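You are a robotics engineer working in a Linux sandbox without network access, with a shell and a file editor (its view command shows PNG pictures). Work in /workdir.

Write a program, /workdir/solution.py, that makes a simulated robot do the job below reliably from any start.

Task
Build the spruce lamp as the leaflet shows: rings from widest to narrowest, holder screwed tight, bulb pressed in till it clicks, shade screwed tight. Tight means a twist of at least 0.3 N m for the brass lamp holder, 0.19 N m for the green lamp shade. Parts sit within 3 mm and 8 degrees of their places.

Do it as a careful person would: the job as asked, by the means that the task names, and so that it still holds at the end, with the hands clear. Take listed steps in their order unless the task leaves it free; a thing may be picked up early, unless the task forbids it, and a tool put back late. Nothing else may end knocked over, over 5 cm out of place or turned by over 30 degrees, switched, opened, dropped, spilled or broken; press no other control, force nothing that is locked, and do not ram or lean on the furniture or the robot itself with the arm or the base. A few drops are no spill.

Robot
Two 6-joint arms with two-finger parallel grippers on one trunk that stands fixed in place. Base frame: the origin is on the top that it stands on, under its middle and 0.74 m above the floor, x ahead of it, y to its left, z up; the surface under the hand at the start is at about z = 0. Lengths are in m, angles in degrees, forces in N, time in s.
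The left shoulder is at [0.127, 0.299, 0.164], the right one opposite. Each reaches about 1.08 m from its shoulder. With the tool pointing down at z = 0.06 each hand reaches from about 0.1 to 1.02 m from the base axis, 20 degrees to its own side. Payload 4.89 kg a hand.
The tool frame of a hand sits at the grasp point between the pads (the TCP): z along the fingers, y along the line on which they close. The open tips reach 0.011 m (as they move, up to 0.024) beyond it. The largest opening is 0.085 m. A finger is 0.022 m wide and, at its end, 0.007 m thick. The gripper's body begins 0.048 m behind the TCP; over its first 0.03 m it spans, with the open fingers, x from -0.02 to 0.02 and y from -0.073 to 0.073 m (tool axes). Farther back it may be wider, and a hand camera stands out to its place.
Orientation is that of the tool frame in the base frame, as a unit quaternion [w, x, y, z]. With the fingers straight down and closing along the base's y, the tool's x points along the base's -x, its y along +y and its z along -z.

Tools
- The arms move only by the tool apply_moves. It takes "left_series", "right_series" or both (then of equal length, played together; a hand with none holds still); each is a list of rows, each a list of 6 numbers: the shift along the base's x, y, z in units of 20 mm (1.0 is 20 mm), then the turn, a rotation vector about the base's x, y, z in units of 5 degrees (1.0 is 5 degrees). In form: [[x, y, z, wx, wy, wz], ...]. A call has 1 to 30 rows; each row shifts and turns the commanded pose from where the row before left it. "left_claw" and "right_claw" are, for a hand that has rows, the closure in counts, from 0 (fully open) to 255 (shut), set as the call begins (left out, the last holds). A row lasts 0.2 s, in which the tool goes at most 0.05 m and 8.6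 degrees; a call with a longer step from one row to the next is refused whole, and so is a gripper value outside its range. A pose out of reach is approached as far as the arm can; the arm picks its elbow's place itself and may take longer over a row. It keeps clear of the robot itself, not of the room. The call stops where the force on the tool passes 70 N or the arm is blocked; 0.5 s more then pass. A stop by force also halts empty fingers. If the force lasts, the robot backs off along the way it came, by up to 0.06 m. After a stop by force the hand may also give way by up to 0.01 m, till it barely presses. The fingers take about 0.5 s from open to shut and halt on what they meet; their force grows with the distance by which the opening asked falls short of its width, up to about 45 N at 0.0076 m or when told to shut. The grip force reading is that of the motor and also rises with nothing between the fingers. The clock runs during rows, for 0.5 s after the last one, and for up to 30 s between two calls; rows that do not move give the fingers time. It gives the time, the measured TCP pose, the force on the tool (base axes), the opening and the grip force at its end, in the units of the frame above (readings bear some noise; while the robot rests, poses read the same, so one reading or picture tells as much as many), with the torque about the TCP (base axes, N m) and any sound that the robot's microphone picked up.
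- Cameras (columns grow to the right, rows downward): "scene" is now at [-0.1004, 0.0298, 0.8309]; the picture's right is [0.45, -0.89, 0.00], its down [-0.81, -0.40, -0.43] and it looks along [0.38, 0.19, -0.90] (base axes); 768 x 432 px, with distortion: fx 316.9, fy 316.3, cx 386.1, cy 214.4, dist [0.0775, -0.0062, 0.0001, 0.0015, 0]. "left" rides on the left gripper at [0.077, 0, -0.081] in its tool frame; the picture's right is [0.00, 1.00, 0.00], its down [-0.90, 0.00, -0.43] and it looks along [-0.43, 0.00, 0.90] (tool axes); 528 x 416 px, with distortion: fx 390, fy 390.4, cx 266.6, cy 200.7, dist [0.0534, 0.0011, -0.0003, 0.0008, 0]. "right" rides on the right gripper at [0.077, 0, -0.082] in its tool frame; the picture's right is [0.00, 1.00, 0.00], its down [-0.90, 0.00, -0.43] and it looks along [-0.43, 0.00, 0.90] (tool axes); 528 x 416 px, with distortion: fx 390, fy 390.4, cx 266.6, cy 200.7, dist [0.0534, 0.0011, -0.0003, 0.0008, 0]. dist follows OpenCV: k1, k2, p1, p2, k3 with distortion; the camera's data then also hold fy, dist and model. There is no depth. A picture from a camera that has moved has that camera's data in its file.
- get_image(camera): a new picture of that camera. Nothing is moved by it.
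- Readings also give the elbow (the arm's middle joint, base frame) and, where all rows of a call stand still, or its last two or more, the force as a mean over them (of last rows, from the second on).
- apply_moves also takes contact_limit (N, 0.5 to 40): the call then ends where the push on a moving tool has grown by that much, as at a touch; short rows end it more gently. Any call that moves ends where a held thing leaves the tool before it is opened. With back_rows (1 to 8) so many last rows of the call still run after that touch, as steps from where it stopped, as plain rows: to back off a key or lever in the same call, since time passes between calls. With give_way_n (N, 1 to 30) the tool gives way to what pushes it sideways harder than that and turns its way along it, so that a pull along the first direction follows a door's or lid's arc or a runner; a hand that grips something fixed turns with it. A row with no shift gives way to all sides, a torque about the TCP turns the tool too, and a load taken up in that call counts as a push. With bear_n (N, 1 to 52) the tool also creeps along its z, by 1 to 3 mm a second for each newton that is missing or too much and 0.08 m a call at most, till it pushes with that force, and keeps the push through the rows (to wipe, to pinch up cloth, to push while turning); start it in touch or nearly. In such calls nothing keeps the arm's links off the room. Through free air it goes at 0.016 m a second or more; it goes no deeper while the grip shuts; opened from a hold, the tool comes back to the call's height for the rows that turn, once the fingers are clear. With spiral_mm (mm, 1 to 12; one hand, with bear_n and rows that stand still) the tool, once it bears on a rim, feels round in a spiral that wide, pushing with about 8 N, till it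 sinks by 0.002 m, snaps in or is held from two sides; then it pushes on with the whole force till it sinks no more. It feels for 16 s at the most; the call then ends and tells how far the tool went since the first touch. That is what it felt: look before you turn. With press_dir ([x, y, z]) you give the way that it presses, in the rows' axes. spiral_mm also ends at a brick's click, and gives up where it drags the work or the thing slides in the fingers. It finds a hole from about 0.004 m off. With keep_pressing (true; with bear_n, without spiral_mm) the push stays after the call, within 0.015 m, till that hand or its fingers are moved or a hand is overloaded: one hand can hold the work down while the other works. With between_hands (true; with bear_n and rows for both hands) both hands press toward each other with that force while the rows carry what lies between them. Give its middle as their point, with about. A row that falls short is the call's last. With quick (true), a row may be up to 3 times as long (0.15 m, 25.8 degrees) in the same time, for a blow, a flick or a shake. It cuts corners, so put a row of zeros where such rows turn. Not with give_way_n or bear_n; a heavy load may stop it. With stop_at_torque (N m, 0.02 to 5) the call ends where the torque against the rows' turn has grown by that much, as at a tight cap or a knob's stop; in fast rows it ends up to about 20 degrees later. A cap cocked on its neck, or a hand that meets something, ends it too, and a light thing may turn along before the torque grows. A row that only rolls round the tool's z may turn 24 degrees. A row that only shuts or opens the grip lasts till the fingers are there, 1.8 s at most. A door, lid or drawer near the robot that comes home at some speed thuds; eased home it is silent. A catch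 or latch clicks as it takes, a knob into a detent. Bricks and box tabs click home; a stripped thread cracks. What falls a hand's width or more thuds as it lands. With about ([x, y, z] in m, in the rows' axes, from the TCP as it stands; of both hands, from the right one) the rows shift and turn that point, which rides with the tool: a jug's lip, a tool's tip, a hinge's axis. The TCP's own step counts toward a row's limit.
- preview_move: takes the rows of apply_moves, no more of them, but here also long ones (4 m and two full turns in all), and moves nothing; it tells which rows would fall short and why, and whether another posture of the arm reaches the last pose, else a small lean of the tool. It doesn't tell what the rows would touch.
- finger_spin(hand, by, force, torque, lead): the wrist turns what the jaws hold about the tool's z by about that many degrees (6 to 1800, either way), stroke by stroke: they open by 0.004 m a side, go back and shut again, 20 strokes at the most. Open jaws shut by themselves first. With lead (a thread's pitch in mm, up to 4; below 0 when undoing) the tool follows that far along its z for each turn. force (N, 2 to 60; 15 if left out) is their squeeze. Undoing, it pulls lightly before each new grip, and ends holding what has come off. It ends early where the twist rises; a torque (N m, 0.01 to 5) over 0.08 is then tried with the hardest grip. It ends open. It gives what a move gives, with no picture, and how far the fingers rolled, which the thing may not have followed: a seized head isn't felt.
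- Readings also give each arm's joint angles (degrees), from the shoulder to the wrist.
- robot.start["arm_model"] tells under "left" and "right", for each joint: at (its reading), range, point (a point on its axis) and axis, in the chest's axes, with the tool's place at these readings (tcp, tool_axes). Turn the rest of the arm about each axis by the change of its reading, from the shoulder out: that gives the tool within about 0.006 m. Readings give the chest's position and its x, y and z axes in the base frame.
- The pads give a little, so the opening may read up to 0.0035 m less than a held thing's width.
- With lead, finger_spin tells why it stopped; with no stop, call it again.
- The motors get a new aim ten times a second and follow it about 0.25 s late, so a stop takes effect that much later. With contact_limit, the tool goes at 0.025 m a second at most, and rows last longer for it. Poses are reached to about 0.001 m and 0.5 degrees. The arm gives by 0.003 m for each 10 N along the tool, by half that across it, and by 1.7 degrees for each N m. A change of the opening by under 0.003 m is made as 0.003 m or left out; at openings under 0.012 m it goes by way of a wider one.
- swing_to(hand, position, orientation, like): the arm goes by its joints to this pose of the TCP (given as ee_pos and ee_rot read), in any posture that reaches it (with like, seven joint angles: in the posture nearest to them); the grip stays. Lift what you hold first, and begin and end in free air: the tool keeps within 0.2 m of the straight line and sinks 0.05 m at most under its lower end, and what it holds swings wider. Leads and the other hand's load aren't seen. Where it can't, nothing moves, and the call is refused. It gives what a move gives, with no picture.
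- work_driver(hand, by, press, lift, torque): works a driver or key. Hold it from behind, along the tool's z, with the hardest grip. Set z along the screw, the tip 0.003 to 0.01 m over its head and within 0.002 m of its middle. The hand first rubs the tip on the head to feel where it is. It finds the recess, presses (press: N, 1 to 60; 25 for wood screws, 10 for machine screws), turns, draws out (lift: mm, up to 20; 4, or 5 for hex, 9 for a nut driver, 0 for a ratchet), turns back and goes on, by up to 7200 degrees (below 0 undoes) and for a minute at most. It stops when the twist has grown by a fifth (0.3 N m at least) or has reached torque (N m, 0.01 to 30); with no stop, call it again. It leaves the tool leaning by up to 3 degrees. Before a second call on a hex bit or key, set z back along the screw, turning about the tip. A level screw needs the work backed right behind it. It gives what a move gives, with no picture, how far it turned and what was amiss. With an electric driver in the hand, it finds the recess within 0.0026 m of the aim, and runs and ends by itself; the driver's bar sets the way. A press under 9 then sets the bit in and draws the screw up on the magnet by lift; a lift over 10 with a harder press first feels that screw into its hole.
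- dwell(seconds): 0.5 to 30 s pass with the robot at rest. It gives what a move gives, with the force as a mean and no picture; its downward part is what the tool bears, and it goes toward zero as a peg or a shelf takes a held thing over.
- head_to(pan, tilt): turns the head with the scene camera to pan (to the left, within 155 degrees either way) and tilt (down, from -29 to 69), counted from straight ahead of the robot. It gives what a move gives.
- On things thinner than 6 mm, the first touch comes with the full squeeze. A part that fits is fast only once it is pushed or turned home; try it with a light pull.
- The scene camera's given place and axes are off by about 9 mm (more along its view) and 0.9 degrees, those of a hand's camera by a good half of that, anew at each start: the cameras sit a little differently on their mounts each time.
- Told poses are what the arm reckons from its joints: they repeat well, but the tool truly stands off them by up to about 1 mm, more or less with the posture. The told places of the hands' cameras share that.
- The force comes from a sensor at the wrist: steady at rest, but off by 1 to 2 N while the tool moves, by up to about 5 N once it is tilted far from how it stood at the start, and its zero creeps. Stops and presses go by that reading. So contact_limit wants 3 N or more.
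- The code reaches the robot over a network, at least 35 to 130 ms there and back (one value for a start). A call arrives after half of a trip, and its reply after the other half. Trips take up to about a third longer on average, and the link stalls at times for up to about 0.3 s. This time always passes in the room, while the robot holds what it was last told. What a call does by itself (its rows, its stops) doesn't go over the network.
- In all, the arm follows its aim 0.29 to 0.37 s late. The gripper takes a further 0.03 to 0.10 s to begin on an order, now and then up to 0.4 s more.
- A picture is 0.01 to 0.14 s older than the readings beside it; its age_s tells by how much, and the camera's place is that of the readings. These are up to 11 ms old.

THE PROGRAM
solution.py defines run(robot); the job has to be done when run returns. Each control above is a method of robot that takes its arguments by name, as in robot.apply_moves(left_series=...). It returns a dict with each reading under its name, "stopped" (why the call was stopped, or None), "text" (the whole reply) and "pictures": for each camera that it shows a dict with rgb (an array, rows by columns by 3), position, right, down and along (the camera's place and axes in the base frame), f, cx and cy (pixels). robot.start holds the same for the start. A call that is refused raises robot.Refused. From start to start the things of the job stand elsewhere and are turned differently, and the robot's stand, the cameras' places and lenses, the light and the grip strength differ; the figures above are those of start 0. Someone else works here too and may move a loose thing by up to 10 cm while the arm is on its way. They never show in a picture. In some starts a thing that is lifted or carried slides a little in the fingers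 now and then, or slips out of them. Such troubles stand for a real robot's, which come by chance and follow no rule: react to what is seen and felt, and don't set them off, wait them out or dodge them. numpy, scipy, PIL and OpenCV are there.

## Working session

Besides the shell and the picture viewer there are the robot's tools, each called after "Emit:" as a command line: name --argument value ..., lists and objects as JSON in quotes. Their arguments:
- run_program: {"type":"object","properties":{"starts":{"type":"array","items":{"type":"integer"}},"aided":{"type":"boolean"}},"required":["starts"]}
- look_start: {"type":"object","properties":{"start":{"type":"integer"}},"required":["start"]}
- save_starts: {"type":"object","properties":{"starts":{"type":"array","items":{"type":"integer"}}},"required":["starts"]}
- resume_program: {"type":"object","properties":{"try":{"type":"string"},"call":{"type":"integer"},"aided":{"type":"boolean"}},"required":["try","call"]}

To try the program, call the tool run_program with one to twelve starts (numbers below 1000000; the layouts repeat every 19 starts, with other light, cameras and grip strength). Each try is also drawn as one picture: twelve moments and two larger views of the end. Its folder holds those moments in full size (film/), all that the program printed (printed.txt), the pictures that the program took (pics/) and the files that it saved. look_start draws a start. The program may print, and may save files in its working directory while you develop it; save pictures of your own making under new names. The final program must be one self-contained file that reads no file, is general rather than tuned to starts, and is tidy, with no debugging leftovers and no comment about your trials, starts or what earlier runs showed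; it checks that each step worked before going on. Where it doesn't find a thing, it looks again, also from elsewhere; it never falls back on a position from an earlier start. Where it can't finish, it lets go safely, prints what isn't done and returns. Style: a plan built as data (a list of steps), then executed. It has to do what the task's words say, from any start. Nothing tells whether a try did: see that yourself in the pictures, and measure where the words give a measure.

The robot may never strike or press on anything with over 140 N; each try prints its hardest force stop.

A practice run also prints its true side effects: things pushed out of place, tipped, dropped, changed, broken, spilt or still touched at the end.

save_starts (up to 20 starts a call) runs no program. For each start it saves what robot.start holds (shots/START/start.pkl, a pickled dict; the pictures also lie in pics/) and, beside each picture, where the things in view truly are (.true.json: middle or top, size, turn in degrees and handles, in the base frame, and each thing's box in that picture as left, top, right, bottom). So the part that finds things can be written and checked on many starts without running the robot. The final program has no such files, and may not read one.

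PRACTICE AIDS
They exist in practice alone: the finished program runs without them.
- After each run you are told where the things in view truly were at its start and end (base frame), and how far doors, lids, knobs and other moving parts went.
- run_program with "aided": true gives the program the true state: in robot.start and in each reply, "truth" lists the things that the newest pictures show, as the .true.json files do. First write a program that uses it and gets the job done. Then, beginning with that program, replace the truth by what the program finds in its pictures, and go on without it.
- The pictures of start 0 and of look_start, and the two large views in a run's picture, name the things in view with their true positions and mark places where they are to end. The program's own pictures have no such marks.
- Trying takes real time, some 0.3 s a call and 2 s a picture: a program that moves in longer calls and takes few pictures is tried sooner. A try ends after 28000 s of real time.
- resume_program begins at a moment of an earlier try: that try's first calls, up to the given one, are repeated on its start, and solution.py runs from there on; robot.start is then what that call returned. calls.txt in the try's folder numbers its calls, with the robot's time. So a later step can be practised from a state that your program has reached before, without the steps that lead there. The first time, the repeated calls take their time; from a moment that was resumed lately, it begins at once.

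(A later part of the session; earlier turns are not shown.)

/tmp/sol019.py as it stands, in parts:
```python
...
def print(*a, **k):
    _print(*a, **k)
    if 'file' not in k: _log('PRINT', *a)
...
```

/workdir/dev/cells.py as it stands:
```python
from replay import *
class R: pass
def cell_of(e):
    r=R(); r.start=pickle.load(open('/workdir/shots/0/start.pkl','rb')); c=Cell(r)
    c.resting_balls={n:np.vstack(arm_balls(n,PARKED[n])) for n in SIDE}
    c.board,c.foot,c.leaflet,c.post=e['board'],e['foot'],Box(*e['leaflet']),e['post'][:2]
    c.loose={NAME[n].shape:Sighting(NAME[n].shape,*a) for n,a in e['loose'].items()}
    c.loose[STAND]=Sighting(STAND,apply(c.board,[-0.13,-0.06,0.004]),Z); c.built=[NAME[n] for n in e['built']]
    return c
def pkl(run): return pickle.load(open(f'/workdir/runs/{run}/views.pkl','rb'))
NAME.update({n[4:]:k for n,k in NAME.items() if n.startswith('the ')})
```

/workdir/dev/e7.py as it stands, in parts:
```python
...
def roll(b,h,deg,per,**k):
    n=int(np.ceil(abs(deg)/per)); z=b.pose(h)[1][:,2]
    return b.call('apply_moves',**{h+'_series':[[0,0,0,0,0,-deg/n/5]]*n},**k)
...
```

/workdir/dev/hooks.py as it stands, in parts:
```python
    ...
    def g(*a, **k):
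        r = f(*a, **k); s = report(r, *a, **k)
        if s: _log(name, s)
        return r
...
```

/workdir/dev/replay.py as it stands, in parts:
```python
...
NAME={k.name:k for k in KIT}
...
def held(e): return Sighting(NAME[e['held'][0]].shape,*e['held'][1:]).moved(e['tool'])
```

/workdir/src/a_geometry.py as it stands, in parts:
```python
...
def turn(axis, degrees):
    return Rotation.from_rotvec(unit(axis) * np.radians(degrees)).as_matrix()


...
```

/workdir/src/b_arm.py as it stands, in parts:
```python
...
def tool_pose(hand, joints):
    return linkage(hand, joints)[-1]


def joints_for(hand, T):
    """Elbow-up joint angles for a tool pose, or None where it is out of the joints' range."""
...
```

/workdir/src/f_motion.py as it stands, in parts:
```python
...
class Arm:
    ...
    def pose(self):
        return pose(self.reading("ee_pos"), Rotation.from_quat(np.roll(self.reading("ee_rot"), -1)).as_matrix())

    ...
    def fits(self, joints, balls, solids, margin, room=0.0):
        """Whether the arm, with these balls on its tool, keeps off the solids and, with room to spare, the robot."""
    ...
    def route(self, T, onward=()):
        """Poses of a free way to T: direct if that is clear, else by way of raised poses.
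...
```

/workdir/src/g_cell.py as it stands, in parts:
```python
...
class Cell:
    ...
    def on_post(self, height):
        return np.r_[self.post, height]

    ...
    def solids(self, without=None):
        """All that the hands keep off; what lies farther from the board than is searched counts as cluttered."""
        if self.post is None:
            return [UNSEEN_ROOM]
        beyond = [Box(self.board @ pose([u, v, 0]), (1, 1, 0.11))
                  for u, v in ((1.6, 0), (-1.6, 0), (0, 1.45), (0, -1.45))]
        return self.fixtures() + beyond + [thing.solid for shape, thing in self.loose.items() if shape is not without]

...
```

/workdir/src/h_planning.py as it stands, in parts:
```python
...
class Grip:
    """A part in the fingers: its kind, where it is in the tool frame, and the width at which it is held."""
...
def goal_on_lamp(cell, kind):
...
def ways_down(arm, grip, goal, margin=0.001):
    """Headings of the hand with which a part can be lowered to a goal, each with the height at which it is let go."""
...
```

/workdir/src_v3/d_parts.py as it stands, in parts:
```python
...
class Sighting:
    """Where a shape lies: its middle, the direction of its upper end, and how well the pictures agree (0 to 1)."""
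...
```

Emit:
run_program --starts '[2,3,19,20,21,23,24,25,26,27,28,29]' --aided true

```text
start 2: the program ran to its end; ended at 463 s after 324 calls; force stops 0; side effects: none; picture: runs/023_start2/film.png
truly, at the start (base frame, m): porcelain scale ring middle [0.341, 0.405, 0.02], turned -16.0 degrees; porcelain scale ring middle [0.049, 0.127, 0.02], turned -33.0 degrees; porcelain scale ring middle [0.543, 0.302, 0.015], turned -33.0 degrees; porcelain scale ring middle [0.437, 0.317, 0.02], turned 53.0 degrees; porcelain scale ring middle [0.072, 0.209, 0.02], turned -133.0 degrees; porcelain scale ring middle [0.444, 0.465, 0.02], turned 85.0 degrees; brass lamp holder middle [0.386, 0.152, 0.02], turned 179.0 degrees; yellow push-in bulb middle [0.122, 0.059, 0.021], turned 163.0 degrees; green lamp shade middle [0.287, 0.153, 0.042], turned -143.0 degrees; lamp leaflet middle [0.467, 0.034, 0.133], turned -137.0 degrees; lamp foot middle [0.248, 0.267, 0.078], turned -137.0 degrees; lamp work board middle [0.269, 0.246, 0.01], turned -137.0 degrees
truly, at the end (base frame, m): porcelain scale ring middle [0.25, 0.269, 0.046], turned -67.0 degrees; porcelain scale ring middle [0.251, 0.27, 0.062], turned -6.0 degrees; porcelain scale ring middle [0.252, 0.271, 0.078], turned -46.0 degrees; porcelain scale ring middle [0.253, 0.272, 0.094], turned 39.0 degrees; porcelain scale ring middle [0.254, 0.273, 0.109], turned -70.0 degrees; brass lamp holder middle [0.257, 0.275, 0.147], turned -177.0 degrees; yellow push-in bulb middle [0.258, 0.277, 0.173], turned 17.0 degrees; green lamp shade middle [0.258, 0.277, 0.177], turned -116.0 degrees
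The lamp is built.

start 3: the program ran to its end; ended at 701 s after 477 calls; force stops 0; side effects: none; picture: runs/023_start3/film.png
truly, at the start (base frame, m): porcelain scale ring middle [0.439, 0.3, 0.02], turned -160.0 degrees; porcelain scale ring middle [0.349, 0.407, 0.02], turned 25.0 degrees; porcelain scale ring middle [0.54, 0.309, 0.02], turned -37.0 degrees; porcelain scale ring middle [0.516, 0.426, 0.02], turned 25.0 degrees; brass lamp holder middle [0.444, 0.172, 0.021], turned -172.0 degrees; yellow push-in bulb middle [0.381, 0.237, 0.021], turned -162.0 degrees; green lamp shade middle [0.34, 0.121, 0.042], turned -125.0 degrees; lamp leaflet middle [0.452, -0.019, 0.133], turned -136.0 degrees; lamp work board middle [0.304, 0.238, 0.01], turned -135.0 degrees; lamp foot middle [0.283, 0.259, 0.078], turned -135.0 degrees
truly, at the end (base frame, m): porcelain scale ring middle [0.281, 0.259, 0.042], turned -171.0 degrees; porcelain scale ring middle [0.282, 0.259, 0.058], turned 61.0 degrees; porcelain scale ring middle [0.282, 0.259, 0.074], turned 0.0 degrees; porcelain scale ring middle [0.282, 0.259, 0.09], turned -42.0 degrees; porcelain scale ring middle [0.282, 0.26, 0.106], turned 30.0 degrees; brass lamp holder middle [0.282, 0.259, 0.144], turned -178.0 degrees; yellow push-in bulb middle [0.282, 0.259, 0.17], turned 100.0 degrees; green lamp shade middle [0.282, 0.259, 0.173], turned -101.0 degrees
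put the bulb in the holder: the bulb is not felt to be in the holder
put the bulb in the holder: the bulb is not felt to be in the holder
The lamp is built.

start 19: the program ran to its end; ended at 568 s after 398 calls; force stops 0; side effects: none; picture: runs/023_start19/film.png
truly, at the start (base frame, m): porcelain scale ring middle [0.453, 0.3, 0.02], turned 127.0 degrees; porcelain scale ring middle [0.095, 0.091, 0.02], turned -176.0 degrees; porcelain scale ring middle [0.191, 0.308, 0.02], turned -163.0 degrees; porcelain scale ring middle [0.118, 0.233, 0.02], turned -115.0 degrees; porcelain scale ring middle [0.43, 0.41, 0.02], turned 55.0 degrees; brass lamp holder middle [0.317, 0.116, 0.026], turned -179.0 degrees; yellow push-in bulb middle [0.276, 0.054, 0.021], turned -166.0 degrees; green lamp shade middle [0.237, 0.002, 0.042], turned 38.0 degrees; lamp leaflet middle [0.503, 0.064, 0.133], turned -133.0 degrees; lamp work board middle [0.298, 0.241, 0.01], turned -134.0 degrees; lamp foot middle [0.276, 0.262, 0.078], turned -134.0 degrees
truly, at the end (base frame, m): porcelain scale ring middle [0.276, 0.261, 0.042], turned 141.0 degrees; porcelain scale ring middle [0.276, 0.262, 0.058], turned -165.0 degrees; porcelain scale ring middle [0.276, 0.262, 0.074], turned 163.0 degrees; porcelain scale ring middle [0.276, 0.262, 0.09], turned -93.0 degrees; porcelain scale ring middle [0.276, 0.262, 0.106], turned -98.0 degrees; brass lamp holder middle [0.276, 0.262, 0.144], turned -166.0 degrees; yellow push-in bulb middle [0.276, 0.262, 0.17], turned -14.0 degrees; green lamp shade middle [0.276, 0.262, 0.174], turned 93.0 degrees
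put ring 1 on the post: ring 1 slipped out of the fingers
put ring 2 on the post: the fingers closed to 0.0000 m, which is not the width of ring 2
put ring 3 on the post: ring 3 slipped out of the fingers
The lamp is built.

start 20: the program ran to its end; ended at 430 s after 305 calls; force stops 0; side effects: none; picture: runs/023_start20/film.png
truly, at the start (base frame, m): porcelain scale ring middle [0.593, 0.455, 0.02], turned -68.0 degrees; porcelain scale ring middle [0.176, 0.285, 0.016], turned -35.0 degrees; porcelain scale ring middle [0.498, 0.343, 0.02], turned 37.0 degrees; porcelain scale ring middle [0.462, 0.434, 0.02], turned 48.0 degrees; porcelain scale ring middle [0.299, 0.216, 0.02], turned -135.0 degrees; brass lamp holder middle [0.547, 0.241, 0.014], turned 8.0 degrees; yellow push-in bulb middle [0.44, 0.214, 0.021], turned -162.0 degrees; green lamp shade middle [0.35, 0.076, 0.042], turned 111.0 degrees; lamp leaflet middle [0.57, 0.065, 0.133], turned -134.0 degrees
truly, at the end (base frame, m): porcelain scale ring middle [0.343, 0.29, 0.042], turned -82.0 degrees; porcelain scale ring middle [0.343, 0.29, 0.058], turned -1.0 degrees; porcelain scale ring middle [0.343, 0.29, 0.074], turned 14.0 degrees; porcelain scale ring middle [0.343, 0.29, 0.09], turned -109.0 degrees; porcelain scale ring middle [0.343, 0.29, 0.106], turned 17.0 degrees; brass lamp holder middle [0.343, 0.29, 0.144], turned 24.0 degrees; yellow push-in bulb middle [0.343, 0.29, 0.17], turned 16.0 degrees; green lamp shade middle [0.343, 0.29, 0.174], turned 146.0 degrees
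The lamp is built.

start 21: the program ran to its end; ended at 536 s after 343 calls; force stops 0; side effects: none; picture: runs/023_start21/film.png
truly, at the start (base frame, m): porcelain scale ring middle [0.341, 0.405, 0.02], turned -16.0 degrees; porcelain scale ring middle [0.049, 0.127, 0.02], turned -33.0 degrees; porcelain scale ring middle [0.543, 0.302, 0.015], turned -33.0 degrees; porcelain scale ring middle [0.437, 0.317, 0.02], turned 53.0 degrees; porcelain scale ring middle [0.072, 0.209, 0.02], turned -133.0 degrees; porcelain scale ring middle [0.444, 0.465, 0.02], turned 85.0 degrees; brass lamp holder middle [0.386, 0.152, 0.02], turned 179.0 degrees; yellow push-in bulb middle [0.122, 0.059, 0.021], turned 163.0 degrees; green lamp shade middle [0.287, 0.153, 0.042], turned -143.0 degrees; lamp leaflet middle [0.467, 0.034, 0.133], turned -137.0 degrees; lamp work board middle [0.269, 0.246, 0.01], turned -137.0 degrees; lamp foot middle [0.248, 0.267, 0.078], turned -137.0 degrees
truly, at the end (base frame, m): porcelain scale ring middle [0.248, 0.268, 0.042], turned -67.0 degrees; porcelain scale ring middle [0.247, 0.268, 0.058], turned 10.0 degrees; porcelain scale ring middle [0.248, 0.267, 0.074], turned -15.0 degrees; porcelain scale ring middle [0.248, 0.268, 0.09], turned 46.0 degrees; porcelain scale ring middle [0.248, 0.268, 0.106], turned -75.0 degrees; brass lamp holder middle [0.248, 0.268, 0.144], turned -164.0 degrees; yellow push-in bulb middle [0.248, 0.268, 0.17], turned 16.0 degrees; green lamp shade middle [0.248, 0.268, 0.174], turned -109.0 degrees
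put the bulb in the holder: the bulb catches 0.006 m short of its place
The lamp is built.

start 23: the program ran to its end; ended at 529 s after 374 calls; force stops 0; side effects: none; picture: runs/023_start23/film.png
truly, at the start (base frame, m): porcelain scale ring middle [0.564, 0.332, 0.02], turned 90.0 degrees; porcelain scale ring middle [0.155, 0.125, 0.02], turned -121.0 degrees; porcelain scale ring middle [0.423, 0.381, 0.02], turned -46.0 degrees; porcelain scale ring middle [0.253, 0.315, 0.02], turned 145.0 degrees; porcelain scale ring middle [0.062, 0.117, 0.02], turned -39.0 degrees; porcelain scale ring middle [0.481, 0.353, 0.02], turned -5.0 degrees; brass lamp holder middle [0.419, 0.16, 0.026], turned -52.0 degrees; yellow push-in bulb middle [0.362, 0.012, 0.009], turned 115.0 degrees; green lamp shade middle [0.182, -0.043, 0.042], turned 115.0 degrees; lamp leaflet middle [0.518, 0.019, 0.133], turned -133.0 degrees; lamp foot middle [0.292, 0.226, 0.078], turned -133.0 degrees; lamp work board middle [0.314, 0.206, 0.01], turned -133.0 degrees
truly, at the end (base frame, m): porcelain scale ring middle [0.291, 0.226, 0.042], turned 74.0 degrees; porcelain scale ring middle [0.291, 0.225, 0.058], turned -91.0 degrees; porcelain scale ring middle [0.291, 0.225, 0.074], turned -80.0 degrees; porcelain scale ring middle [0.291, 0.226, 0.09], turned 129.0 degrees; porcelain scale ring middle [0.291, 0.226, 0.106], turned 14.0 degrees; brass lamp holder middle [0.292, 0.226, 0.144], turned -59.0 degrees; yellow push-in bulb middle [0.292, 0.226, 0.17], turned 15.0 degrees; green lamp shade middle [0.292, 0.226, 0.174], turned 166.0 degrees
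put the bulb in the holder: the fingers closed to 0.0000 m, which is not the width of the bulb
The lamp is built.

start 24: the program ran to its end; ended at 627 s after 418 calls; force stops 0; side effects: none; picture: runs/023_start24/film.png
truly, at the start (base frame, m): porcelain scale ring middle [0.371, 0.38, 0.02], turned 138.0 degrees; porcelain scale ring middle [0.024, 0.145, 0.02], turned -99.0 degrees; porcelain scale ring middle [0.529, 0.46, 0.02], turned -158.0 degrees; porcelain scale ring middle [0.185, 0.377, 0.016], turned -68.0 degrees; porcelain scale ring middle [0.214, 0.426, 0.013], turned 45.0 degrees; brass lamp holder middle [0.43, 0.266, 0.026], turned -3.0 degrees; yellow push-in bulb middle [0.289, 0.1, 0.021], turned -135.0 degrees; green lamp shade middle [0.142, 0.059, 0.042], turned -47.0 degrees; lamp leaflet middle [0.573, 0.184, 0.133], turned -128.0 degrees; lamp work board middle [0.297, 0.291, 0.01], turned -129.0 degrees; lamp foot middle [0.274, 0.309, 0.078], turned -129.0 degrees
truly, at the end (base frame, m): porcelain scale ring middle [0.274, 0.309, 0.042], turned 104.0 degrees; porcelain scale ring middle [0.274, 0.309, 0.058], turned -8.0 degrees; porcelain scale ring middle [0.274, 0.31, 0.074], turned -161.0 degrees; porcelain scale ring middle [0.273, 0.31, 0.09], turned 165.0 degrees; porcelain scale ring middle [0.273, 0.31, 0.106], turned 105.0 degrees; brass lamp holder middle [0.274, 0.309, 0.144], turned -12.0 degrees; yellow push-in bulb middle [0.274, 0.309, 0.17], turned -17.0 degrees; green lamp shade middle [0.274, 0.309, 0.174], turned 24.0 degrees
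The lamp is built.

start 25: the program ran to its end; ended at 486 s after 341 calls; force stops 0; side effects: none; picture: runs/023_start25/film.png
truly, at the start (base frame, m): porcelain scale ring middle [0.491, 0.28, 0.02], turned 73.0 degrees; porcelain scale ring middle [0.028, 0.102, 0.02], turned -161.0 degrees; porcelain scale ring middle [0.441, 0.479, 0.02], turned -129.0 degrees; porcelain scale ring middle [0.545, 0.346, 0.02], turned 30.0 degrees; porcelain scale ring middle [0.398, 0.32, 0.02], turned 32.0 degrees; porcelain scale ring middle [0.392, 0.408, 0.02], turned 84.0 degrees; brass lamp holder middle [0.373, 0.136, 0.023], turned -66.0 degrees; yellow push-in bulb middle [0.205, 0.093, 0.021], turned 74.0 degrees; green lamp shade middle [0.31, 0.092, 0.042], turned -123.0 degrees; lamp leaflet middle [0.475, 0.023, 0.133], turned -132.0 degrees; lamp work board middle [0.29, 0.25, 0.01], turned -133.0 degrees; lamp foot middle [0.268, 0.271, 0.078], turned -133.0 degrees
truly, at the end (base frame, m): porcelain scale ring middle [0.267, 0.27, 0.042], turned 68.0 degrees; porcelain scale ring middle [0.268, 0.27, 0.058], turned -96.0 degrees; porcelain scale ring middle [0.268, 0.27, 0.074], turned -166.0 degrees; porcelain scale ring middle [0.268, 0.27, 0.09], turned -1.0 degrees; porcelain scale ring middle [0.267, 0.27, 0.106], turned 16.0 degrees; brass lamp holder middle [0.268, 0.271, 0.144], turned -45.0 degrees; yellow push-in bulb middle [0.268, 0.271, 0.17], turned -17.0 degrees; green lamp shade middle [0.268, 0.271, 0.174], turned -78.0 degrees
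put ring 4 on the post: the fingers closed to 0.0000 m, which is not the width of ring 4
The lamp is built.

start 26: the program ran to its end; ended at 459 s after 296 calls; force stops 0; side effects: none; picture: runs/023_start26/film.png
truly, at the start (base frame, m): porcelain scale ring middle [0.586, 0.386, 0.016], turned -13.0 degrees; porcelain scale ring middle [0.014, 0.159, 0.018], turned -95.0 degrees; porcelain scale ring middle [0.486, 0.48, 0.019], turned 60.0 degrees; porcelain scale ring middle [0.51, 0.279, 0.02], turned -159.0 degrees; porcelain scale ring middle [0.206, 0.131, 0.02], turned 89.0 degrees; porcelain scale ring middle [0.436, 0.376, 0.02], turned -30.0 degrees; brass lamp holder middle [0.373, 0.215, 0.026], turned -9.0 degrees; yellow push-in bulb middle [0.267, 0.037, 0.021], turned 104.0 degrees; green lamp shade middle [0.342, 0.04, 0.034], turned -32.0 degrees; lamp leaflet middle [0.494, 0.013, 0.133], turned -138.0 degrees; lamp work board middle [0.298, 0.236, 0.01], turned -137.0 degrees; lamp foot middle [0.277, 0.258, 0.078], turned -137.0 degrees
truly, at the end (base frame, m): porcelain scale ring middle [0.278, 0.258, 0.042], turned -51.0 degrees; porcelain scale ring middle [0.277, 0.257, 0.058], turned -15.0 degrees; porcelain scale ring middle [0.277, 0.257, 0.074], turned 15.0 degrees; porcelain scale ring middle [0.277, 0.257, 0.09], turned 180.0 degrees; porcelain scale ring middle [0.277, 0.258, 0.106], turned 116.0 degrees; brass lamp holder middle [0.277, 0.257, 0.144], turned -25.0 degrees; yellow push-in bulb middle [0.277, 0.257, 0.17], turned 5.0 degrees; green lamp shade middle [0.277, 0.257, 0.174], turned 131.0 degrees
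The lamp is built.

start 27: the program ran to its end; ended at 447 s after 300 calls; force stops 0; side effects: none; picture: runs/023_start27/film.png
truly, at the start (base frame, m): porcelain scale ring middle [0.503, 0.497, 0.02], turned 116.0 degrees; porcelain scale ring middle [0.095, 0.093, 0.017], turned -125.0 degrees; porcelain scale ring middle [0.537, 0.279, 0.02], turned 157.0 degrees; porcelain scale ring middle [0.42, 0.339, 0.02], turned 117.0 degrees; porcelain scale ring middle [0.62, 0.325, 0.013], turned 37.0 degrees; brass lamp holder middle [0.438, 0.148, 0.014], turned -146.0 degrees; yellow push-in bulb middle [0.427, 0.26, 0.021], turned 71.0 degrees; green lamp shade middle [0.234, 0.118, 0.042], turned 141.0 degrees; lamp foot middle [0.325, 0.301, 0.078], turned -140.0 degrees; lamp work board middle [0.345, 0.278, 0.01], turned -140.0 degrees; lamp leaflet middle [0.533, 0.057, 0.133], turned -140.0 degrees
truly, at the end (base frame, m): porcelain scale ring middle [0.325, 0.3, 0.042], turned 93.0 degrees; porcelain scale ring middle [0.325, 0.3, 0.058], turned 42.0 degrees; porcelain scale ring middle [0.325, 0.301, 0.074], turned -65.0 degrees; porcelain scale ring middle [0.325, 0.3, 0.09], turned 162.0 degrees; porcelain scale ring middle [0.325, 0.301, 0.106], turned 121.0 degrees; brass lamp holder middle [0.325, 0.301, 0.144], turned -131.0 degrees; yellow push-in bulb middle [0.325, 0.301, 0.17], turned -16.0 degrees; green lamp shade middle [0.325, 0.301, 0.174], turned -167.0 degrees
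The lamp is built.

start 28: the program ran to its end; ended at 543 s after 349 calls; force stops 0; side effects: none; picture: runs/023_start28/film.png
truly, at the start (base frame, m): porcelain scale ring middle [0.547, 0.443, 0.018], turned 159.0 degrees; porcelain scale ring middle [0.032, 0.142, 0.017], turned 108.0 degrees; porcelain scale ring middle [0.395, 0.406, 0.02], turned -166.0 degrees; porcelain scale ring middle [0.236, 0.371, 0.016], turned -145.0 degrees; porcelain scale ring middle [0.078, 0.066, 0.02], turned -161.0 degrees; porcelain scale ring middle [0.455, 0.461, 0.02], turned 102.0 degrees; brass lamp holder middle [0.435, 0.278, 0.026], turned -89.0 degrees; yellow push-in bulb middle [0.163, 0.004, 0.021], turned 158.0 degrees; green lamp shade middle [0.207, 0.091, 0.042], turned -42.0 degrees; lamp leaflet middle [0.574, 0.121, 0.133], turned -133.0 degrees; lamp work board middle [0.308, 0.244, 0.01], turned -132.0 degrees; lamp foot middle [0.286, 0.264, 0.078], turned -132.0 degrees
truly, at the end (base frame, m): porcelain scale ring middle [0.287, 0.264, 0.042], turned 122.0 degrees; porcelain scale ring middle [0.286, 0.264, 0.058], turned 165.0 degrees; porcelain scale ring middle [0.286, 0.264, 0.074], turned -167.0 degrees; porcelain scale ring middle [0.286, 0.264, 0.09], turned -135.0 degrees; porcelain scale ring middle [0.286, 0.264, 0.106], turned -47.0 degrees; brass lamp holder middle [0.286, 0.264, 0.144], turned -102.0 degrees; yellow push-in bulb middle [0.286, 0.264, 0.17], turned 34.0 degrees; green lamp shade middle [0.286, 0.264, 0.174], turned 8.0 degrees
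put ring 3 on the post: the fingers closed to 0.0000 m, which is not the width of ring 3
The lamp is built.

start 29: the program ran to its end; ended at 656 s after 412 calls; force stops 0; side effects: none; picture: runs/023_start29/film.png
truly, at the start (base frame, m): porcelain scale ring middle [0.198, 0.21, 0.02], turned 146.0 degrees; porcelain scale ring middle [0.594, 0.373, 0.02], turned 29.0 degrees; porcelain scale ring middle [0.612, 0.463, 0.015], turned -76.0 degrees; porcelain scale ring middle [0.167, 0.305, 0.016], turned 37.0 degrees; porcelain scale ring middle [0.55, 0.497, 0.02], turned 169.0 degrees; brass lamp holder middle [0.397, 0.145, 0.026], turned -10.0 degrees; yellow push-in bulb middle [0.387, 0.248, 0.021], turned 90.0 degrees; green lamp shade middle [0.268, 0.048, 0.042], turned -119.0 degrees; lamp leaflet middle [0.536, 0.066, 0.133], turned -140.0 degrees
truly, at the end (base frame, m): porcelain scale ring middle [0.34, 0.299, 0.042], turned -22.0 degrees; porcelain scale ring middle [0.34, 0.299, 0.058], turned 164.0 degrees; porcelain scale ring middle [0.34, 0.299, 0.074], turned 14.0 degrees; porcelain scale ring middle [0.34, 0.299, 0.09], turned -105.0 degrees; porcelain scale ring middle [0.34, 0.299, 0.106], turned -132.0 degrees; brass lamp holder middle [0.34, 0.299, 0.144], turned 4.0 degrees; yellow push-in bulb middle [0.34, 0.299, 0.17], turned -29.0 degrees; green lamp shade middle [0.34, 0.299, 0.174], turned -67.0 degrees
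put ring 1 on the post: ring 1 slipped out of the fingers
put ring 1 on the post: the fingers closed to 0.0000 m, which is not the width of ring 1
The lamp is built.
```

```bash
cd /workdir; sed -n '/approach left the holder/,$p' runs/023_start2/log.txt | cut -c1-230 | head -60; cd dev; python - <<'E'
from cells import *
for i,e in enumerate(pkl('023_start2')):
    t=e['truth'].get('foot') or e['truth'].get('ring 1')
    if t and i>36: print(i,e['by'],e['clock'],t['name'][-4:],t['centre'],t.get('tilt'),t.get('yaw',t.get('turn')))
E
```

```text
 213.1 approach left the holder lean 18 in hand [ 0.   0.  11.6] [ 0. -0.] spare 16
 219.1 send set_opening ['left_claw']   p [388.2 148.6  30.4] roll -24 F [-0.5  0.3  0.5] Tz -0.03 w 0.0391
 220.8 measure_grip #39 the holder in hand [-0.4  0.2 12.2] [-2.7  0.9] tilt 21.2 score 0.82 err [ 0.4 -0.4 -1.9] true tilt 21
 223.3 sight_lamp #40 0.81 post [-0.5  0.9]
 223.3 measure_grip #40 the holder in hand [-0.4  0.3 12.3] [-3.6  1.3] tilt 1.0 score 0.80 err [ 0.5 -0.3 -1. ] true tilt 1
 224.9 measure_grip #41 the holder in hand [-0.6  0.2 12.8] [-3.7  1.4] tilt 0.2 score 0.75 err [ 0.6 -0.4 -0.9] true tilt 2
 229.4 lower_onto_lamp z 0.1472 F [ 1.2  1.1 -0.5]
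 233.6 sight_on_lamp #42 the holder z 0.1479 tilt 0.3 score 0.82 err [ 0.2 -0.1 -0.1] true tilt 0
 234.9 sight_on_lamp #43 the holder z 0.1478 tilt 0.5 score 0.82 err [-0.1 -0.3 -0.2] true tilt 0
 251.6 turn_stroke False roll -165 z 0.1548 [-165]5
 266.7 turn_stroke False roll -165 z 0.1548 [-165]1
 283.8 turn_stroke False roll -165 z 0.1545 [-165]4
 309.9 turn_stroke True roll 43 z 0.1554 [93]-14 10 15 21 23 27 16 33 39 22 25 50 18 41 56 42 72 64
 313.9 sight_on_lamp #44 the holder z 0.1434 tilt 0.3 score 0.80 err [ 0.7  0.9 -0.6] true tilt 0
 318.2 approach left the bulb lean 16 in hand [-5.   0.  21.4] [57.3 -0. ] spare 16
 323.8 send set_opening ['left_claw']   p [124.6  48.9  42.2] roll 129 F [-0.3  0.2 -0.5] Tz -0.03 w 0.0175
 325.8 measure_grip #46 the bulb in hand [-4.8 -0.2 20.9] [57.3  0. ] tilt 96.3 score 0.71 err [ 0.7 -2.2  2. ] true tilt 90
 332.3 sight_lamp #47 0.64 post [0.9 1.3]
 332.3 measure_grip #47 the bulb in hand [-4.5  0.  21.2] [57.3  0.1] tilt 0.2 score 0.79 err [2.7 0.6 1. ] true tilt 6
 334.8 measure_grip #48 the bulb in hand [-4.6  0.  21.4] [57.3  0.1] tilt 0.1 score 0.70 err [ 2.2 -0.1  0.9] true tilt 6
 338.4 send follow ['contact_limit'] stopped in row 5 (left hand): the force on the tool changed   p [270.3 268.2 184.5] roll 0 F [-0.5 -1.2 -1.1] Tz -0.2 w 0.0175
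 344.7 send lower_onto_lamp ['bear_n', 'spiral_mm', 'press_dir'] stopped in row 2 (left hand): it sank and bears again, or is  p [274.3 267.7 176.8] roll 0 F [ 0.6 -1.1  2.3] Tz -0.21 w 0.0175 | stopped in row 2 (left hand): it sa
 344.7 lower_onto_lamp z 0.1725 F [ 0.6 -1.1  2.3]
 360.4 send press_till_click []  snap p [272.1 268.  171.9] roll -0 F [-1.1 -1.7 37.6] Tz -0.02 w 0.0171
 371.5 pressed True [-5.   0.   2.4] [272.2 267.5 172.8]
 378.1 sight_on_lamp #49 the bulb z 0.1728 tilt 0.4 score 0.51 err [-0.4  0.5  2.8] true tilt 0
 381.5 approach left the shade lean 0 in hand [ 0.  -0.  17.9] [0. 0.] spare 16
 387.5 send set_opening ['left_claw']   p [287.6 152.9  60.2] roll -8 F [0.2 0.  3.2] Tz -0.01 w 0.0547
 389.2 measure_grip #51 the shade in hand [ 0.2 -0.  18.3] [-0.1 -0.1] tilt 0.3 score 0.81 err [ 0.2 -0.  -0.1] true tilt 0
 391.5 sight_lamp #52 0.64 post [-0.3  1.1]
 391.5 measure_grip #52 the shade in hand [ 0.7  0.  18.7] [-0.  -0.2] tilt 0.2 score 0.74 err [-0.   0.2  0.1] true tilt 0
 393.0 measure_grip #53 the shade in hand [ 0.5  0.  18.4] [-0.2 -0.1] tilt 0.2 score 0.72 err [ 0.   0.  -0.1] true tilt 0
 399.3 send follow ['contact_limit'] stopped in row 17 (left hand): the force on the tool changed  p [248.9 267.9 197.8] roll -10 F [ 0.6 -2.3  1.1] Tz 0.02 w 0.0547
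 399.3 lower_onto_lamp z 0.1794 F [ 0.6 -2.3  1.1]
 403.4 sight_on_lamp #54 the shade z 0.1796 tilt 0.1 score 0.81 err [ 0.8 -0.   0.6] true tilt 0
 404.9 sight_on_lamp #55 the shade z 0.1798 tilt 0.2 score 0.81 err [ 0.9 -0.2  0.8] true tilt 0
 421.0 turn_stroke False roll -165 z 0.1927 [-165]4
 435.8 turn_stroke False roll -165 z 0.1931 [-165]7
 448.8 turn_stroke True roll 112 z 0.1950 [123]-22 20 24 29 35
 452.9 sight_on_lamp #56 the shade z 0.1736 tilt 0.3 score 0.82 err [0.7 0.1 0.6] true tilt 0
 463.1 PRINT The lamp is built.
37 is_on_lamp 208.4 foot [0.249, 0.267, 0.078] 0 -137.0
38 pick 213.1 foot [0.249, 0.267, 0.078] 0 -137.0
39 pick 220.8 foot [0.249, 0.267, 0.078] 0 -137.0
40 look_past_part 223.3 foot [0.249, 0.267, 0.078] 0 -137.0
41 lower_onto_lamp 224.9 foot [0.249, 0.267, 0.078] 0 -137.0
42 is_on_lamp 233.6 foot [0.249, 0.268, 0.078] 0 -137.0
43 is_on_lamp 234.9 foot [0.249, 0.268, 0.078] 0 -137.0
44 screw_tight 313.9 foot [0.248, 0.267, 0.078] 0 -137.0
45 pick 318.2 foot [0.248, 0.267, 0.078] 0 -137.0
46 pick 325.8 foot [0.248, 0.267, 0.078] 0 -137.0
47 look_past_part 332.3 foot [0.248, 0.267, 0.078] 0 -137.0
48 lower_onto_lamp 334.8 foot [0.248, 0.267, 0.078] 0 -137.0
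49 is_on_lamp 378.1 foot [0.249, 0.267, 0.078] 0 -137.0
50 pick 381.5 foot [0.249, 0.267, 0.078] 0 -137.0
51 pick 389.2 foot [0.249, 0.267, 0.078] 0 -137.0
52 look_past_part 391.5 foot [0.249, 0.267, 0.078] 0 -137.0
53 lower_onto_lamp 393.0 foot [0.249, 0.267, 0.078] 0 -137.0
54 is_on_lamp 403.4 foot [0.248, 0.268, 0.078] 0 -137.0
55 is_on_lamp 404.9 foot [0.248, 0.268, 0.078] 0 -137.0
56 screw_tight 452.9 foot [0.248, 0.268, 0.078] 0 -137.0
```

View /workdir/runs/023_start2/film.png

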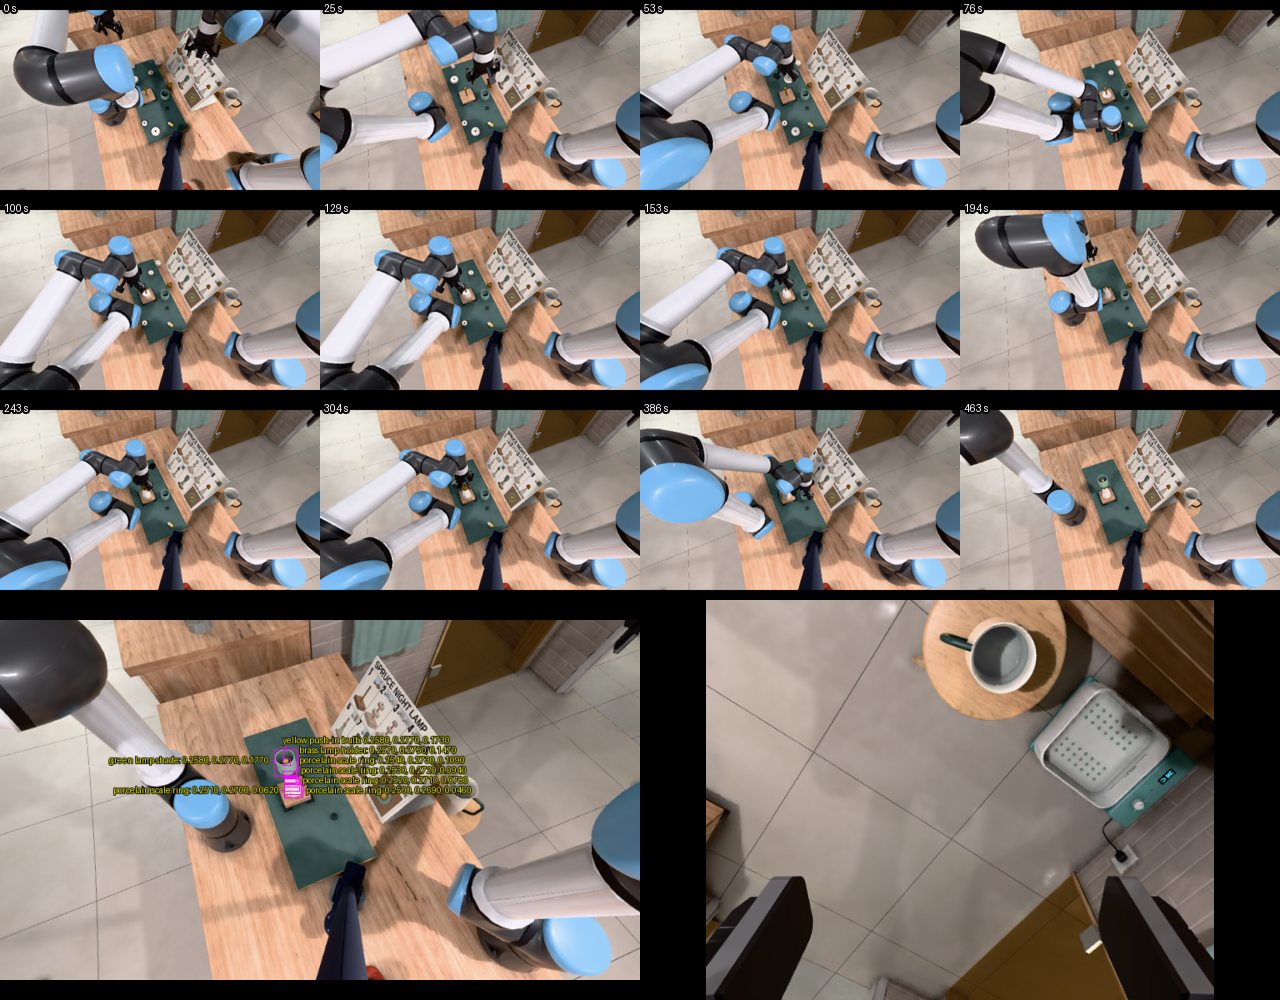

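```bash
cd /workdir && grep -h "ROLLED\|roll_clear" runs/023_start3/log.txt | cut -c1-200; sed -n '/approach left the bulb/,/approach left the shade/p' runs/023_start3/log.txt | grep -v "sight_lamp\|find_loose\|set_opening" | cut -c1-200 | sed 's/stopped in row//; s/(left hand): the force on the tool changed//' | head -40; echo; sed -n '/approach left the bulb/,/approach left the shade/p' runs/023_start21/log.txt | grep -v "sight_lamp\|set_opening" | cut -c1-420 | head -14; grep -h "snap\|pressed" runs/023_*/log.txt | sed 's/.*F \[/F [/; s/Tz.*//' | cut -c1-50 | paste - - | head -14
```

```text
  54.1 send roll_clear ['bear_n']   p [355.9 228.2  53.3] roll 28 F [0.2 1.6 3.4] Tz 0.01 w 0.0
  56.8 roll_clear True
  82.7 ROLLED [ 29.7 -95.5   2.4] [-15.5  -5.1  -0.5]
 375.5 approach left the bulb lean 10 in hand [-4.9 -0.  20.3] [56.4  0. ] spare 16
 382.7 measure_grip #54 the bulb in hand [-3.7  0.1 21.2] [56.4  0.1] tilt 90.0 score 0.86 err [ 0.5 -0.6  0.4] true tilt 90
 389.5 measure_grip #55 the bulb in hand [-3.8  0.4 21. ] [56.4  0.2] tilt 0.1 score 0.79 err [ 0.7 -0.2  1. ] true tilt 0
 393.5 send follow ['contact_limit']  6    p [301.4 253.4 184.7] roll -0 F [-1.9  1.1  0.7] Tz 0.01 w 0.0172
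 411.6 send lower_onto_lamp ['bear_n', 'spiral_mm', 'press_dir']   p [301.5 254.5 179.3] roll -0 F [-1.5  0.3 13.1] Tz -0.03 w 0.0172 | chest axes: [[1.0, 0.0, 0.0001], [0.0, 1.0, 0.0001], [-0.0001, -
 411.6 lower_onto_lamp z 0.1722 F [-1.5  0.3 13.1]
 415.0 send follow ['contact_limit']  3    p [302.  259.  187.4] roll -0 F [-2.1  0.5  2.1] Tz -0.03 w 0.0172
 415.0 CHAOS on rim [-2.1  0.5  2.1]
 447.6 pressed False [-2.1  0.4  2.1] [302.1 259.7 177.2]
 455.3 is_socketed False F [-2.   0.6  1.3]
 455.3 PRINT put the bulb in the holder: the bulb is not felt to be in the holder
 468.9 set_down p [399.7 374.7  99.5] lean 10
 501.2 approach left the bulb lean 10 in hand [-4.9  0.  20.3] [56.4 -0. ] spare 16
 508.2 measure_grip #65 the bulb in hand [-4.3 -0.  20.3] [56.4 -0.1] tilt 90.1 score 0.83 err [-0.8 -0.4  0.4] true tilt 90
 511.9 measure_grip #66 the bulb in hand [-4.1  0.1 20.1] [56.4 -0.1] tilt 0.1 score 0.75 err [ 0.6 -0.1  1.2] true tilt 0
 514.3 measure_grip #67 the bulb in hand [-4.6  0.  20.3] [56.4 -0.2] tilt 0.1 score 0.87 err [ 0.1 -0.2  0.7] true tilt 0
 518.6 lower_onto_lamp z 0.1718 F [-1.6  0.8  6.5]
 518.6 CHAOS no press
 525.4 send follow ['contact_limit']  7    p [300.3 262.  181. ] roll -0 F [-1.9 -2.5  1. ] Tz 0.11 w 0.0176
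 526.8 is_socketed False F [-2.1 -0.7  5.6]
 526.8 PRINT put the bulb in the holder: the bulb is not felt to be in the holder
 540.0 set_down p [399.1 375.4  98.7] lean 10
 572.3 approach left the bulb lean 10 in hand [-4.9  0.  20.3] [56.4 -0. ] spare 16
 579.6 measure_grip #77 the bulb in hand [-4.2 -0.  20.6] [56.4 -0.2] tilt 89.4 score 0.83 err [-0.4 -0.9  0.7] true tilt 90
 583.4 measure_grip #78 the bulb in hand [-4.  -0.2 20.4] [56.4 -0.2] tilt 0.2 score 0.81 err [ 0.6 -0.5  1. ] true tilt 0
 585.8 measure_grip #79 the bulb in hand [-4.1 -0.1 20.4] [56.4 -0.2] tilt 0.2 score 0.88 err [0.2 0.  1.4] true tilt 1
 590.2 lower_onto_lamp z 0.1722 F [-2.2  0.8  6.3]
 598.9 send press_till_click []  snap p [301.5 259.5 178.1] roll 0 F [-0.3  0.6 29.7] Tz 0.09 w 0.0172
 606.5 pressed True [-1.9  0.4  6.6] [301.  259.6 178.4]
 612.9 sight_on_lamp #80 the bulb z 0.1715 tilt 0.1 score 0.53 err [-0.6  0.2  1.5] true tilt 0
 616.5 approach left the shade lean 0 in hand [ 0.   0.  21.9] [0. 0.] spare 16

 325.9 approach left the bulb lean 15 in hand [-4.9  0.  20.5] [56.4 -0. ] spare 16
 333.4 measure_grip #46 the bulb in hand [-5.9  0.1 21.3] [56.4  0.1] tilt 98.2 score 0.78 err [ 0.1 -1.8  2.8] true tilt 90
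 340.7 measure_grip #47 the bulb in hand [-5.4 -0.2 21.4] [56.4 -0. ] tilt 0.3 score 0.67 err [3.3 0.3 1.4] true tilt 8
 344.5 send follow ['contact_limit'] stopped in row 5 (left hand): the force on the tool changed   p [270.1 268.  182.6] roll -1 F [ 3.7  2.2 -0.3] Tz 0.41 w 0.0168
 361.9 send lower_onto_lamp ['bear_n', 'spiral_mm', 'press_dir']   p [267.6 275.9 181.7] roll -0 F [8.8 2.1 6.9] Tz 0.38 w 0.0163 | chest axes: [[1.0, 0.0, 0.0001], [0.0, 1.0, 0.0001], [-0.0001, -0.0001, 1.0]]
 361.9 PRINT put the bulb in the holder: the bulb catches 0.006 m short of its place
 371.8 send follow ['contact_limit'] stopped in row 10 (left hand): the force on the tool changed  p [411.9 355.   49.3] roll 3 F [0.5 0.3 0.7] Tz 0.03 w 0.0163
 374.8 set_down p [421.7 357.  108. ] lean 10
 403.1 find_loose #55 fault [ 0.3 -2.1 -0.6] bulb 0.76 e1.8 t89/90 | shade 0.66 e0.8
 409.9 approach left the bulb lean 9 in hand [-4.9  0.  18.3] [56.4 -0. ] spare 16
 417.4 measure_grip #57 the bulb in hand [-4.9  0.  19.1] [56.4 -0.3] tilt 88.9 score 0.83 err [-1.2 -0.5  0.9] true tilt 90
 421.3 measure_grip #58 the bulb in hand [-4.4 -0.2 19. ] [56.4 -0.3] tilt 0.1 score 0.84 err [ 0.7 -0.3  2. ] true tilt 1
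 424.0 measure_grip #59 the bulb in hand [-4.6 -0.2 19. ] [56.4 -0.3] tilt 0.3 score 0.93 err [0.6 0.3 1.2] true tilt 1
 428.4 lower_onto_lamp z 0.1725 F [4.3 1.4 2.2]
F [-0.5 -4.6 17.1] 	 474.0 pressed True [-1.8 -4.2  0.5] [297.3 262.2 
F [-1.1 -1.7 37.6] 	 371.5 pressed True [-5.   0.   2.4] [272.2 267.5 
F [ 3.5 -0.9 31.8] 	 335.8 pressed True [ 0.9 -0.6  2.3] [362.1 289.4 
F [ 6.2  1.1 15. ] 	 436.7 pressed True [4.6 1.7 3. ] [266.7 267.7 178
F [ 1.4 -1.5 20.3] 	 432.7 pressed True [-0.5 -1.6  0.2] [310.8 226.5 
F [-1.4 -0.4 25.9] 	 526.3 pressed True [-3.3 -0.7  5.7] [293.2 309.3 
F [ 0.8  1.3 30.7] 	 392.9 pressed True [-1.9  1.5  5.5] [287.9 270.2 
F [-0.3  0.4 16.4] 	 358.4 pressed True [-0.9  1.7  4.7] [296.3 252.  
F [ 3.5 -1.1 19.9] 	 353.7 pressed True [ 1.8 -1.2  3.6] [346.  300.5 
F [-4.8  0.9 36.1] 	 445.7 pressed True [-5.8 -2.   0.6] [308.6 269.8 
F [ 3.  -6.2 23.3] 	 557.5 pressed True [-1.7 -7.6  0.8] [360.9 299.  
 447.6 pressed False [-2.1  0.4  2.1] [302.1 259.7	F [-0.3  0.6 29.7] 
 606.5 pressed True [-1.9  0.4  6.6] [301.  259.6 	
```

```bash
cd /workdir && sed -n '/approach left the bulb/,/lower_onto_lamp z/p' runs/023_start3/log.txt | head -8 | cut -c1-250; grep -h "turn_stroke True" -A1 runs/023_start3/log.txt | head -2 | cut -c1-200; grep -c PREVIEW runs/023_*/log.txt | sed 's/runs.023_start//; s/.log.txt//' | paste -s; cd dev; python - <<'E'
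from cells import *
for r in sorted(glob.glob('/workdir/runs/023_*')+glob.glob('/workdir/runs/019_*')):
    E=pkl(os.path.basename(r))
    s=[(i,e['held'][0]) for i,e in enumerate(E) if e['by']=='lower_onto_lamp' and E[i-1]['by']!='look_past_part']
    if s: print(os.path.basename(r),s)
E
grep -n "^ *[0-9]" ../runs/023_start3/calls.txt | sed -n '1,3p' | cut -c1-200
```

```text
 375.5 approach left the bulb lean 10 in hand [-4.9 -0.  20.3] [56.4  0. ] spare 16
 381.1 send set_opening ['left_claw']   p [367.2 223.9  41.1] roll 125 F [-0.3 -0.3  0.2] Tz -0.02 w 0.0172
 382.7 measure_grip #54 the bulb in hand [-3.7  0.1 21.2] [56.4  0.1] tilt 90.0 score 0.86 err [ 0.5 -0.6  0.4] true tilt 90
 389.5 measure_grip #55 the bulb in hand [-3.8  0.4 21. ] [56.4  0.2] tilt 0.1 score 0.79 err [ 0.7 -0.2  1. ] true tilt 0
 393.5 send follow ['contact_limit'] stopped in row 6 (left hand): the force on the tool changed   p [301.4 253.4 184.7] roll -0 F [-1.9  1.1  0.7] Tz 0.01 w 0.0172
 411.6 send lower_onto_lamp ['bear_n', 'spiral_mm', 'press_dir']   p [301.5 254.5 179.3] roll -0 F [-1.5  0.3 13.1] Tz -0.03 w 0.0172 | chest axes: [[1.0, 0.0, 0.0001], [0.0, 1.0, 0.0001], [-0.0001, -0.0001, 1.0]]
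 411.6 lower_onto_lamp z 0.1722 F [-1.5  0.3 13.1]
 501.2 approach left the bulb lean 10 in hand [-4.9  0.  20.3] [56.4 -0. ] spare 16
 366.6 turn_stroke True roll 54 z 0.1554 [91]-12 12 13 16 17 20 21 25 23 34 36 39 44 50
 370.6 sight_on_lamp #52 the holder z 0.1443 tilt 0.6 score 0.86 err [-0.3  0.1  0.3] true tilt 0
19:0	2:0	20:0	21:0	23:0	24:36	25:0	26:0	27:0	28:0	29:0	3:0
019_start17 [(47, 'the bulb')]
019_start4 [(57, 'the bulb')]
019_start7 [(94, 'the bulb'), (108, 'the shade')]
023_start19 [(74, 'the bulb')]
023_start21 [(47, 'the bulb')]
023_start24 [(65, 'the bulb')]
023_start26 [(47, 'the bulb')]
023_start3 [(55, 'the bulb')]
1:1 1.5 s apply_moves
2:2 3.0 s apply_moves
3:3 3.0 s get_image
```

```bash
cd /workdir/dev && cat > t2.py <<'E'
from cells import *
def arm_at(c,e):
    a=c.arms['left']; T=e['tool']; q=joints_for('left',T); c.readings=dict(c.readings)
    c.readings.update({'left_ee_pos':T[:3,3],'left_ee_rot':np.roll(Rotation.from_matrix(T[:3,:3]).as_quat(),1),'left_joint angles':np.insert(q,2,0),'left_gripper_width':e['opening']}); a.aim=a.pose; a.reaches=lambda *x:True
    if e['held']: k=NAME[e['held'][0]]; a.held=Grip(k,Sighting(k.shape,*e['held'][1:]),k.width)
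    return a
if __name__=='__main__':
  for run,i in (('023_start3',54),('023_start3',65),('023_start21',46),('023_start26',46),('023_start19',73),('023_start24',64),('019_start7',107)):
    E=pkl(run); c=cell_of(E[i]); a=arm_at(c,E[i]); g=goal_on_lamp(c,a.held.kind); W=list(ways_down(a,a.held,g)); s=''
    for yaw,h in W:
        axes=a.held.tool_pose(g.entry,yaw)[:3,:3]; s+=f' {yaw}:'
        for d in (0.13,0.16,0.2,0.25):
            T=pose(c.on_post(0.158)-axes@(np.array([0.077,0,-0.08])+d*turn(Y,-13)@Z),axes); q=joints_for('left',T)
            s+='j' if q is None else 'f' if not a.fits(q,a.balls,c.solids(),0.012) else 'r' if not a.route(T) else '+'
    print(run,i,s,'used',joints_for('left',E[i+1]['tool']), 'post err',(c.post-E[i+1]['truth']['the holder']['centre'][:2])*1000)
E
cp t2.py armat.py; python t2.py | head; grep PREVIEW ../runs/023_start24/log.txt | cut -c1-150 | sed -n '1,2p;35,36p'; grep "approach\|set_down" ../runs/023_start24/log.txt | cut -c1-100 | head -8
```

```text
023_start3 54  345:ffff 0:f+++ 15:f+++ 30:f+++ 45:f+++ 60:f+++ used [ 11.   21.4 100.5  41.8  94.1  -0.5] post err [-0.8  0.2]
023_start3 65  0:f+++ 15:f+++ 345:ffff 30:f+++ 45:f+++ 60:f+++ used [ 2.8 32.7 96.8 49.5 87.1  0.4] post err [-0.8  0.2]
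023_start21 46  0:ffff 15:fff+ 30:ff++ used [  2.4  27.5 107.8  35.1  87.7  -0.2] post err [ 0.2 -0.1]
023_start26 46  345:ffff 0:f+++ 15:f+++ 30:f+++ 45:f+++ 60:f+++ used [ 11.3  20.5 100.9  41.9  93.8  -0.6] post err [-0.1 -0.5]
023_start19 73  0:ffff 15:f+++ 30:f+++ 45:f+++ 60:f+++ used [  2.9  18.2 104.7  43.   87.2   0.8] post err [-0.1  0. ]
023_start24 64  0:ffff 15:f+++ 30:f+++ 45:f+++ used [ -2.6  16.7 106.9  43.6  93.   -0.1] post err [0.3 0.4]
019_start7 107  345:ffff 0:f+++ 15:f+++ 30:f+++ 45:f+++ used [11.2 16.8 99.  35.5 93.6 -0.6] post err [ 0.8 -0. ]
 138.5 PREVIEW left_series 19 left hand would fall short: row 19 (row 19: the arm would meet the robot's body; short by 0.006 m and 0.0 degrees; no cl
 138.5 PREVIEW left_series 21 left hand would fall short: row 21 (row 21: the arm would meet the robot's body; short by 0.006 m and 0.0 degrees; no cl
 161.2 PREVIEW right_series 30 right hand would fall short: row 30 (row 30: the arm would meet the other arm; short by 0.057 m and 0.0 degrees; no cle
 161.2 PREVIEW right_series 30 right hand would fall short: row 30 (row 30: the arm would meet the other arm; short by 0.054 m and 0.0 degrees; no cle
  46.0 approach left ring 1 lean 0 in hand [-0.  -0.  14.3] [ 0. -0.] spare 16
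  76.6 approach left ring 2 lean 0 in hand [-0.   0.  15.6] [-0.  0.] spare 16
 110.5 approach left ring 3 lean 0 in hand [ 0.  -0.  16.8] [ 0. -0.] spare 16
 138.5 approach none
 171.6 approach right ring 4 lean 21 in hand [ 6.   0.  17.7] [-36.8  -0. ] spare 16
 191.5 set_down p [399.9 407.   81.7] lean 40
 240.6 approach left ring 4 lean 0 in hand [-0.   0.  17.7] [0. 0.] spare 16
 269.1 approach left ring 5 lean 11 in hand [ 0.   0.  18.4] [ 9.9 -0. ] spare 16
```

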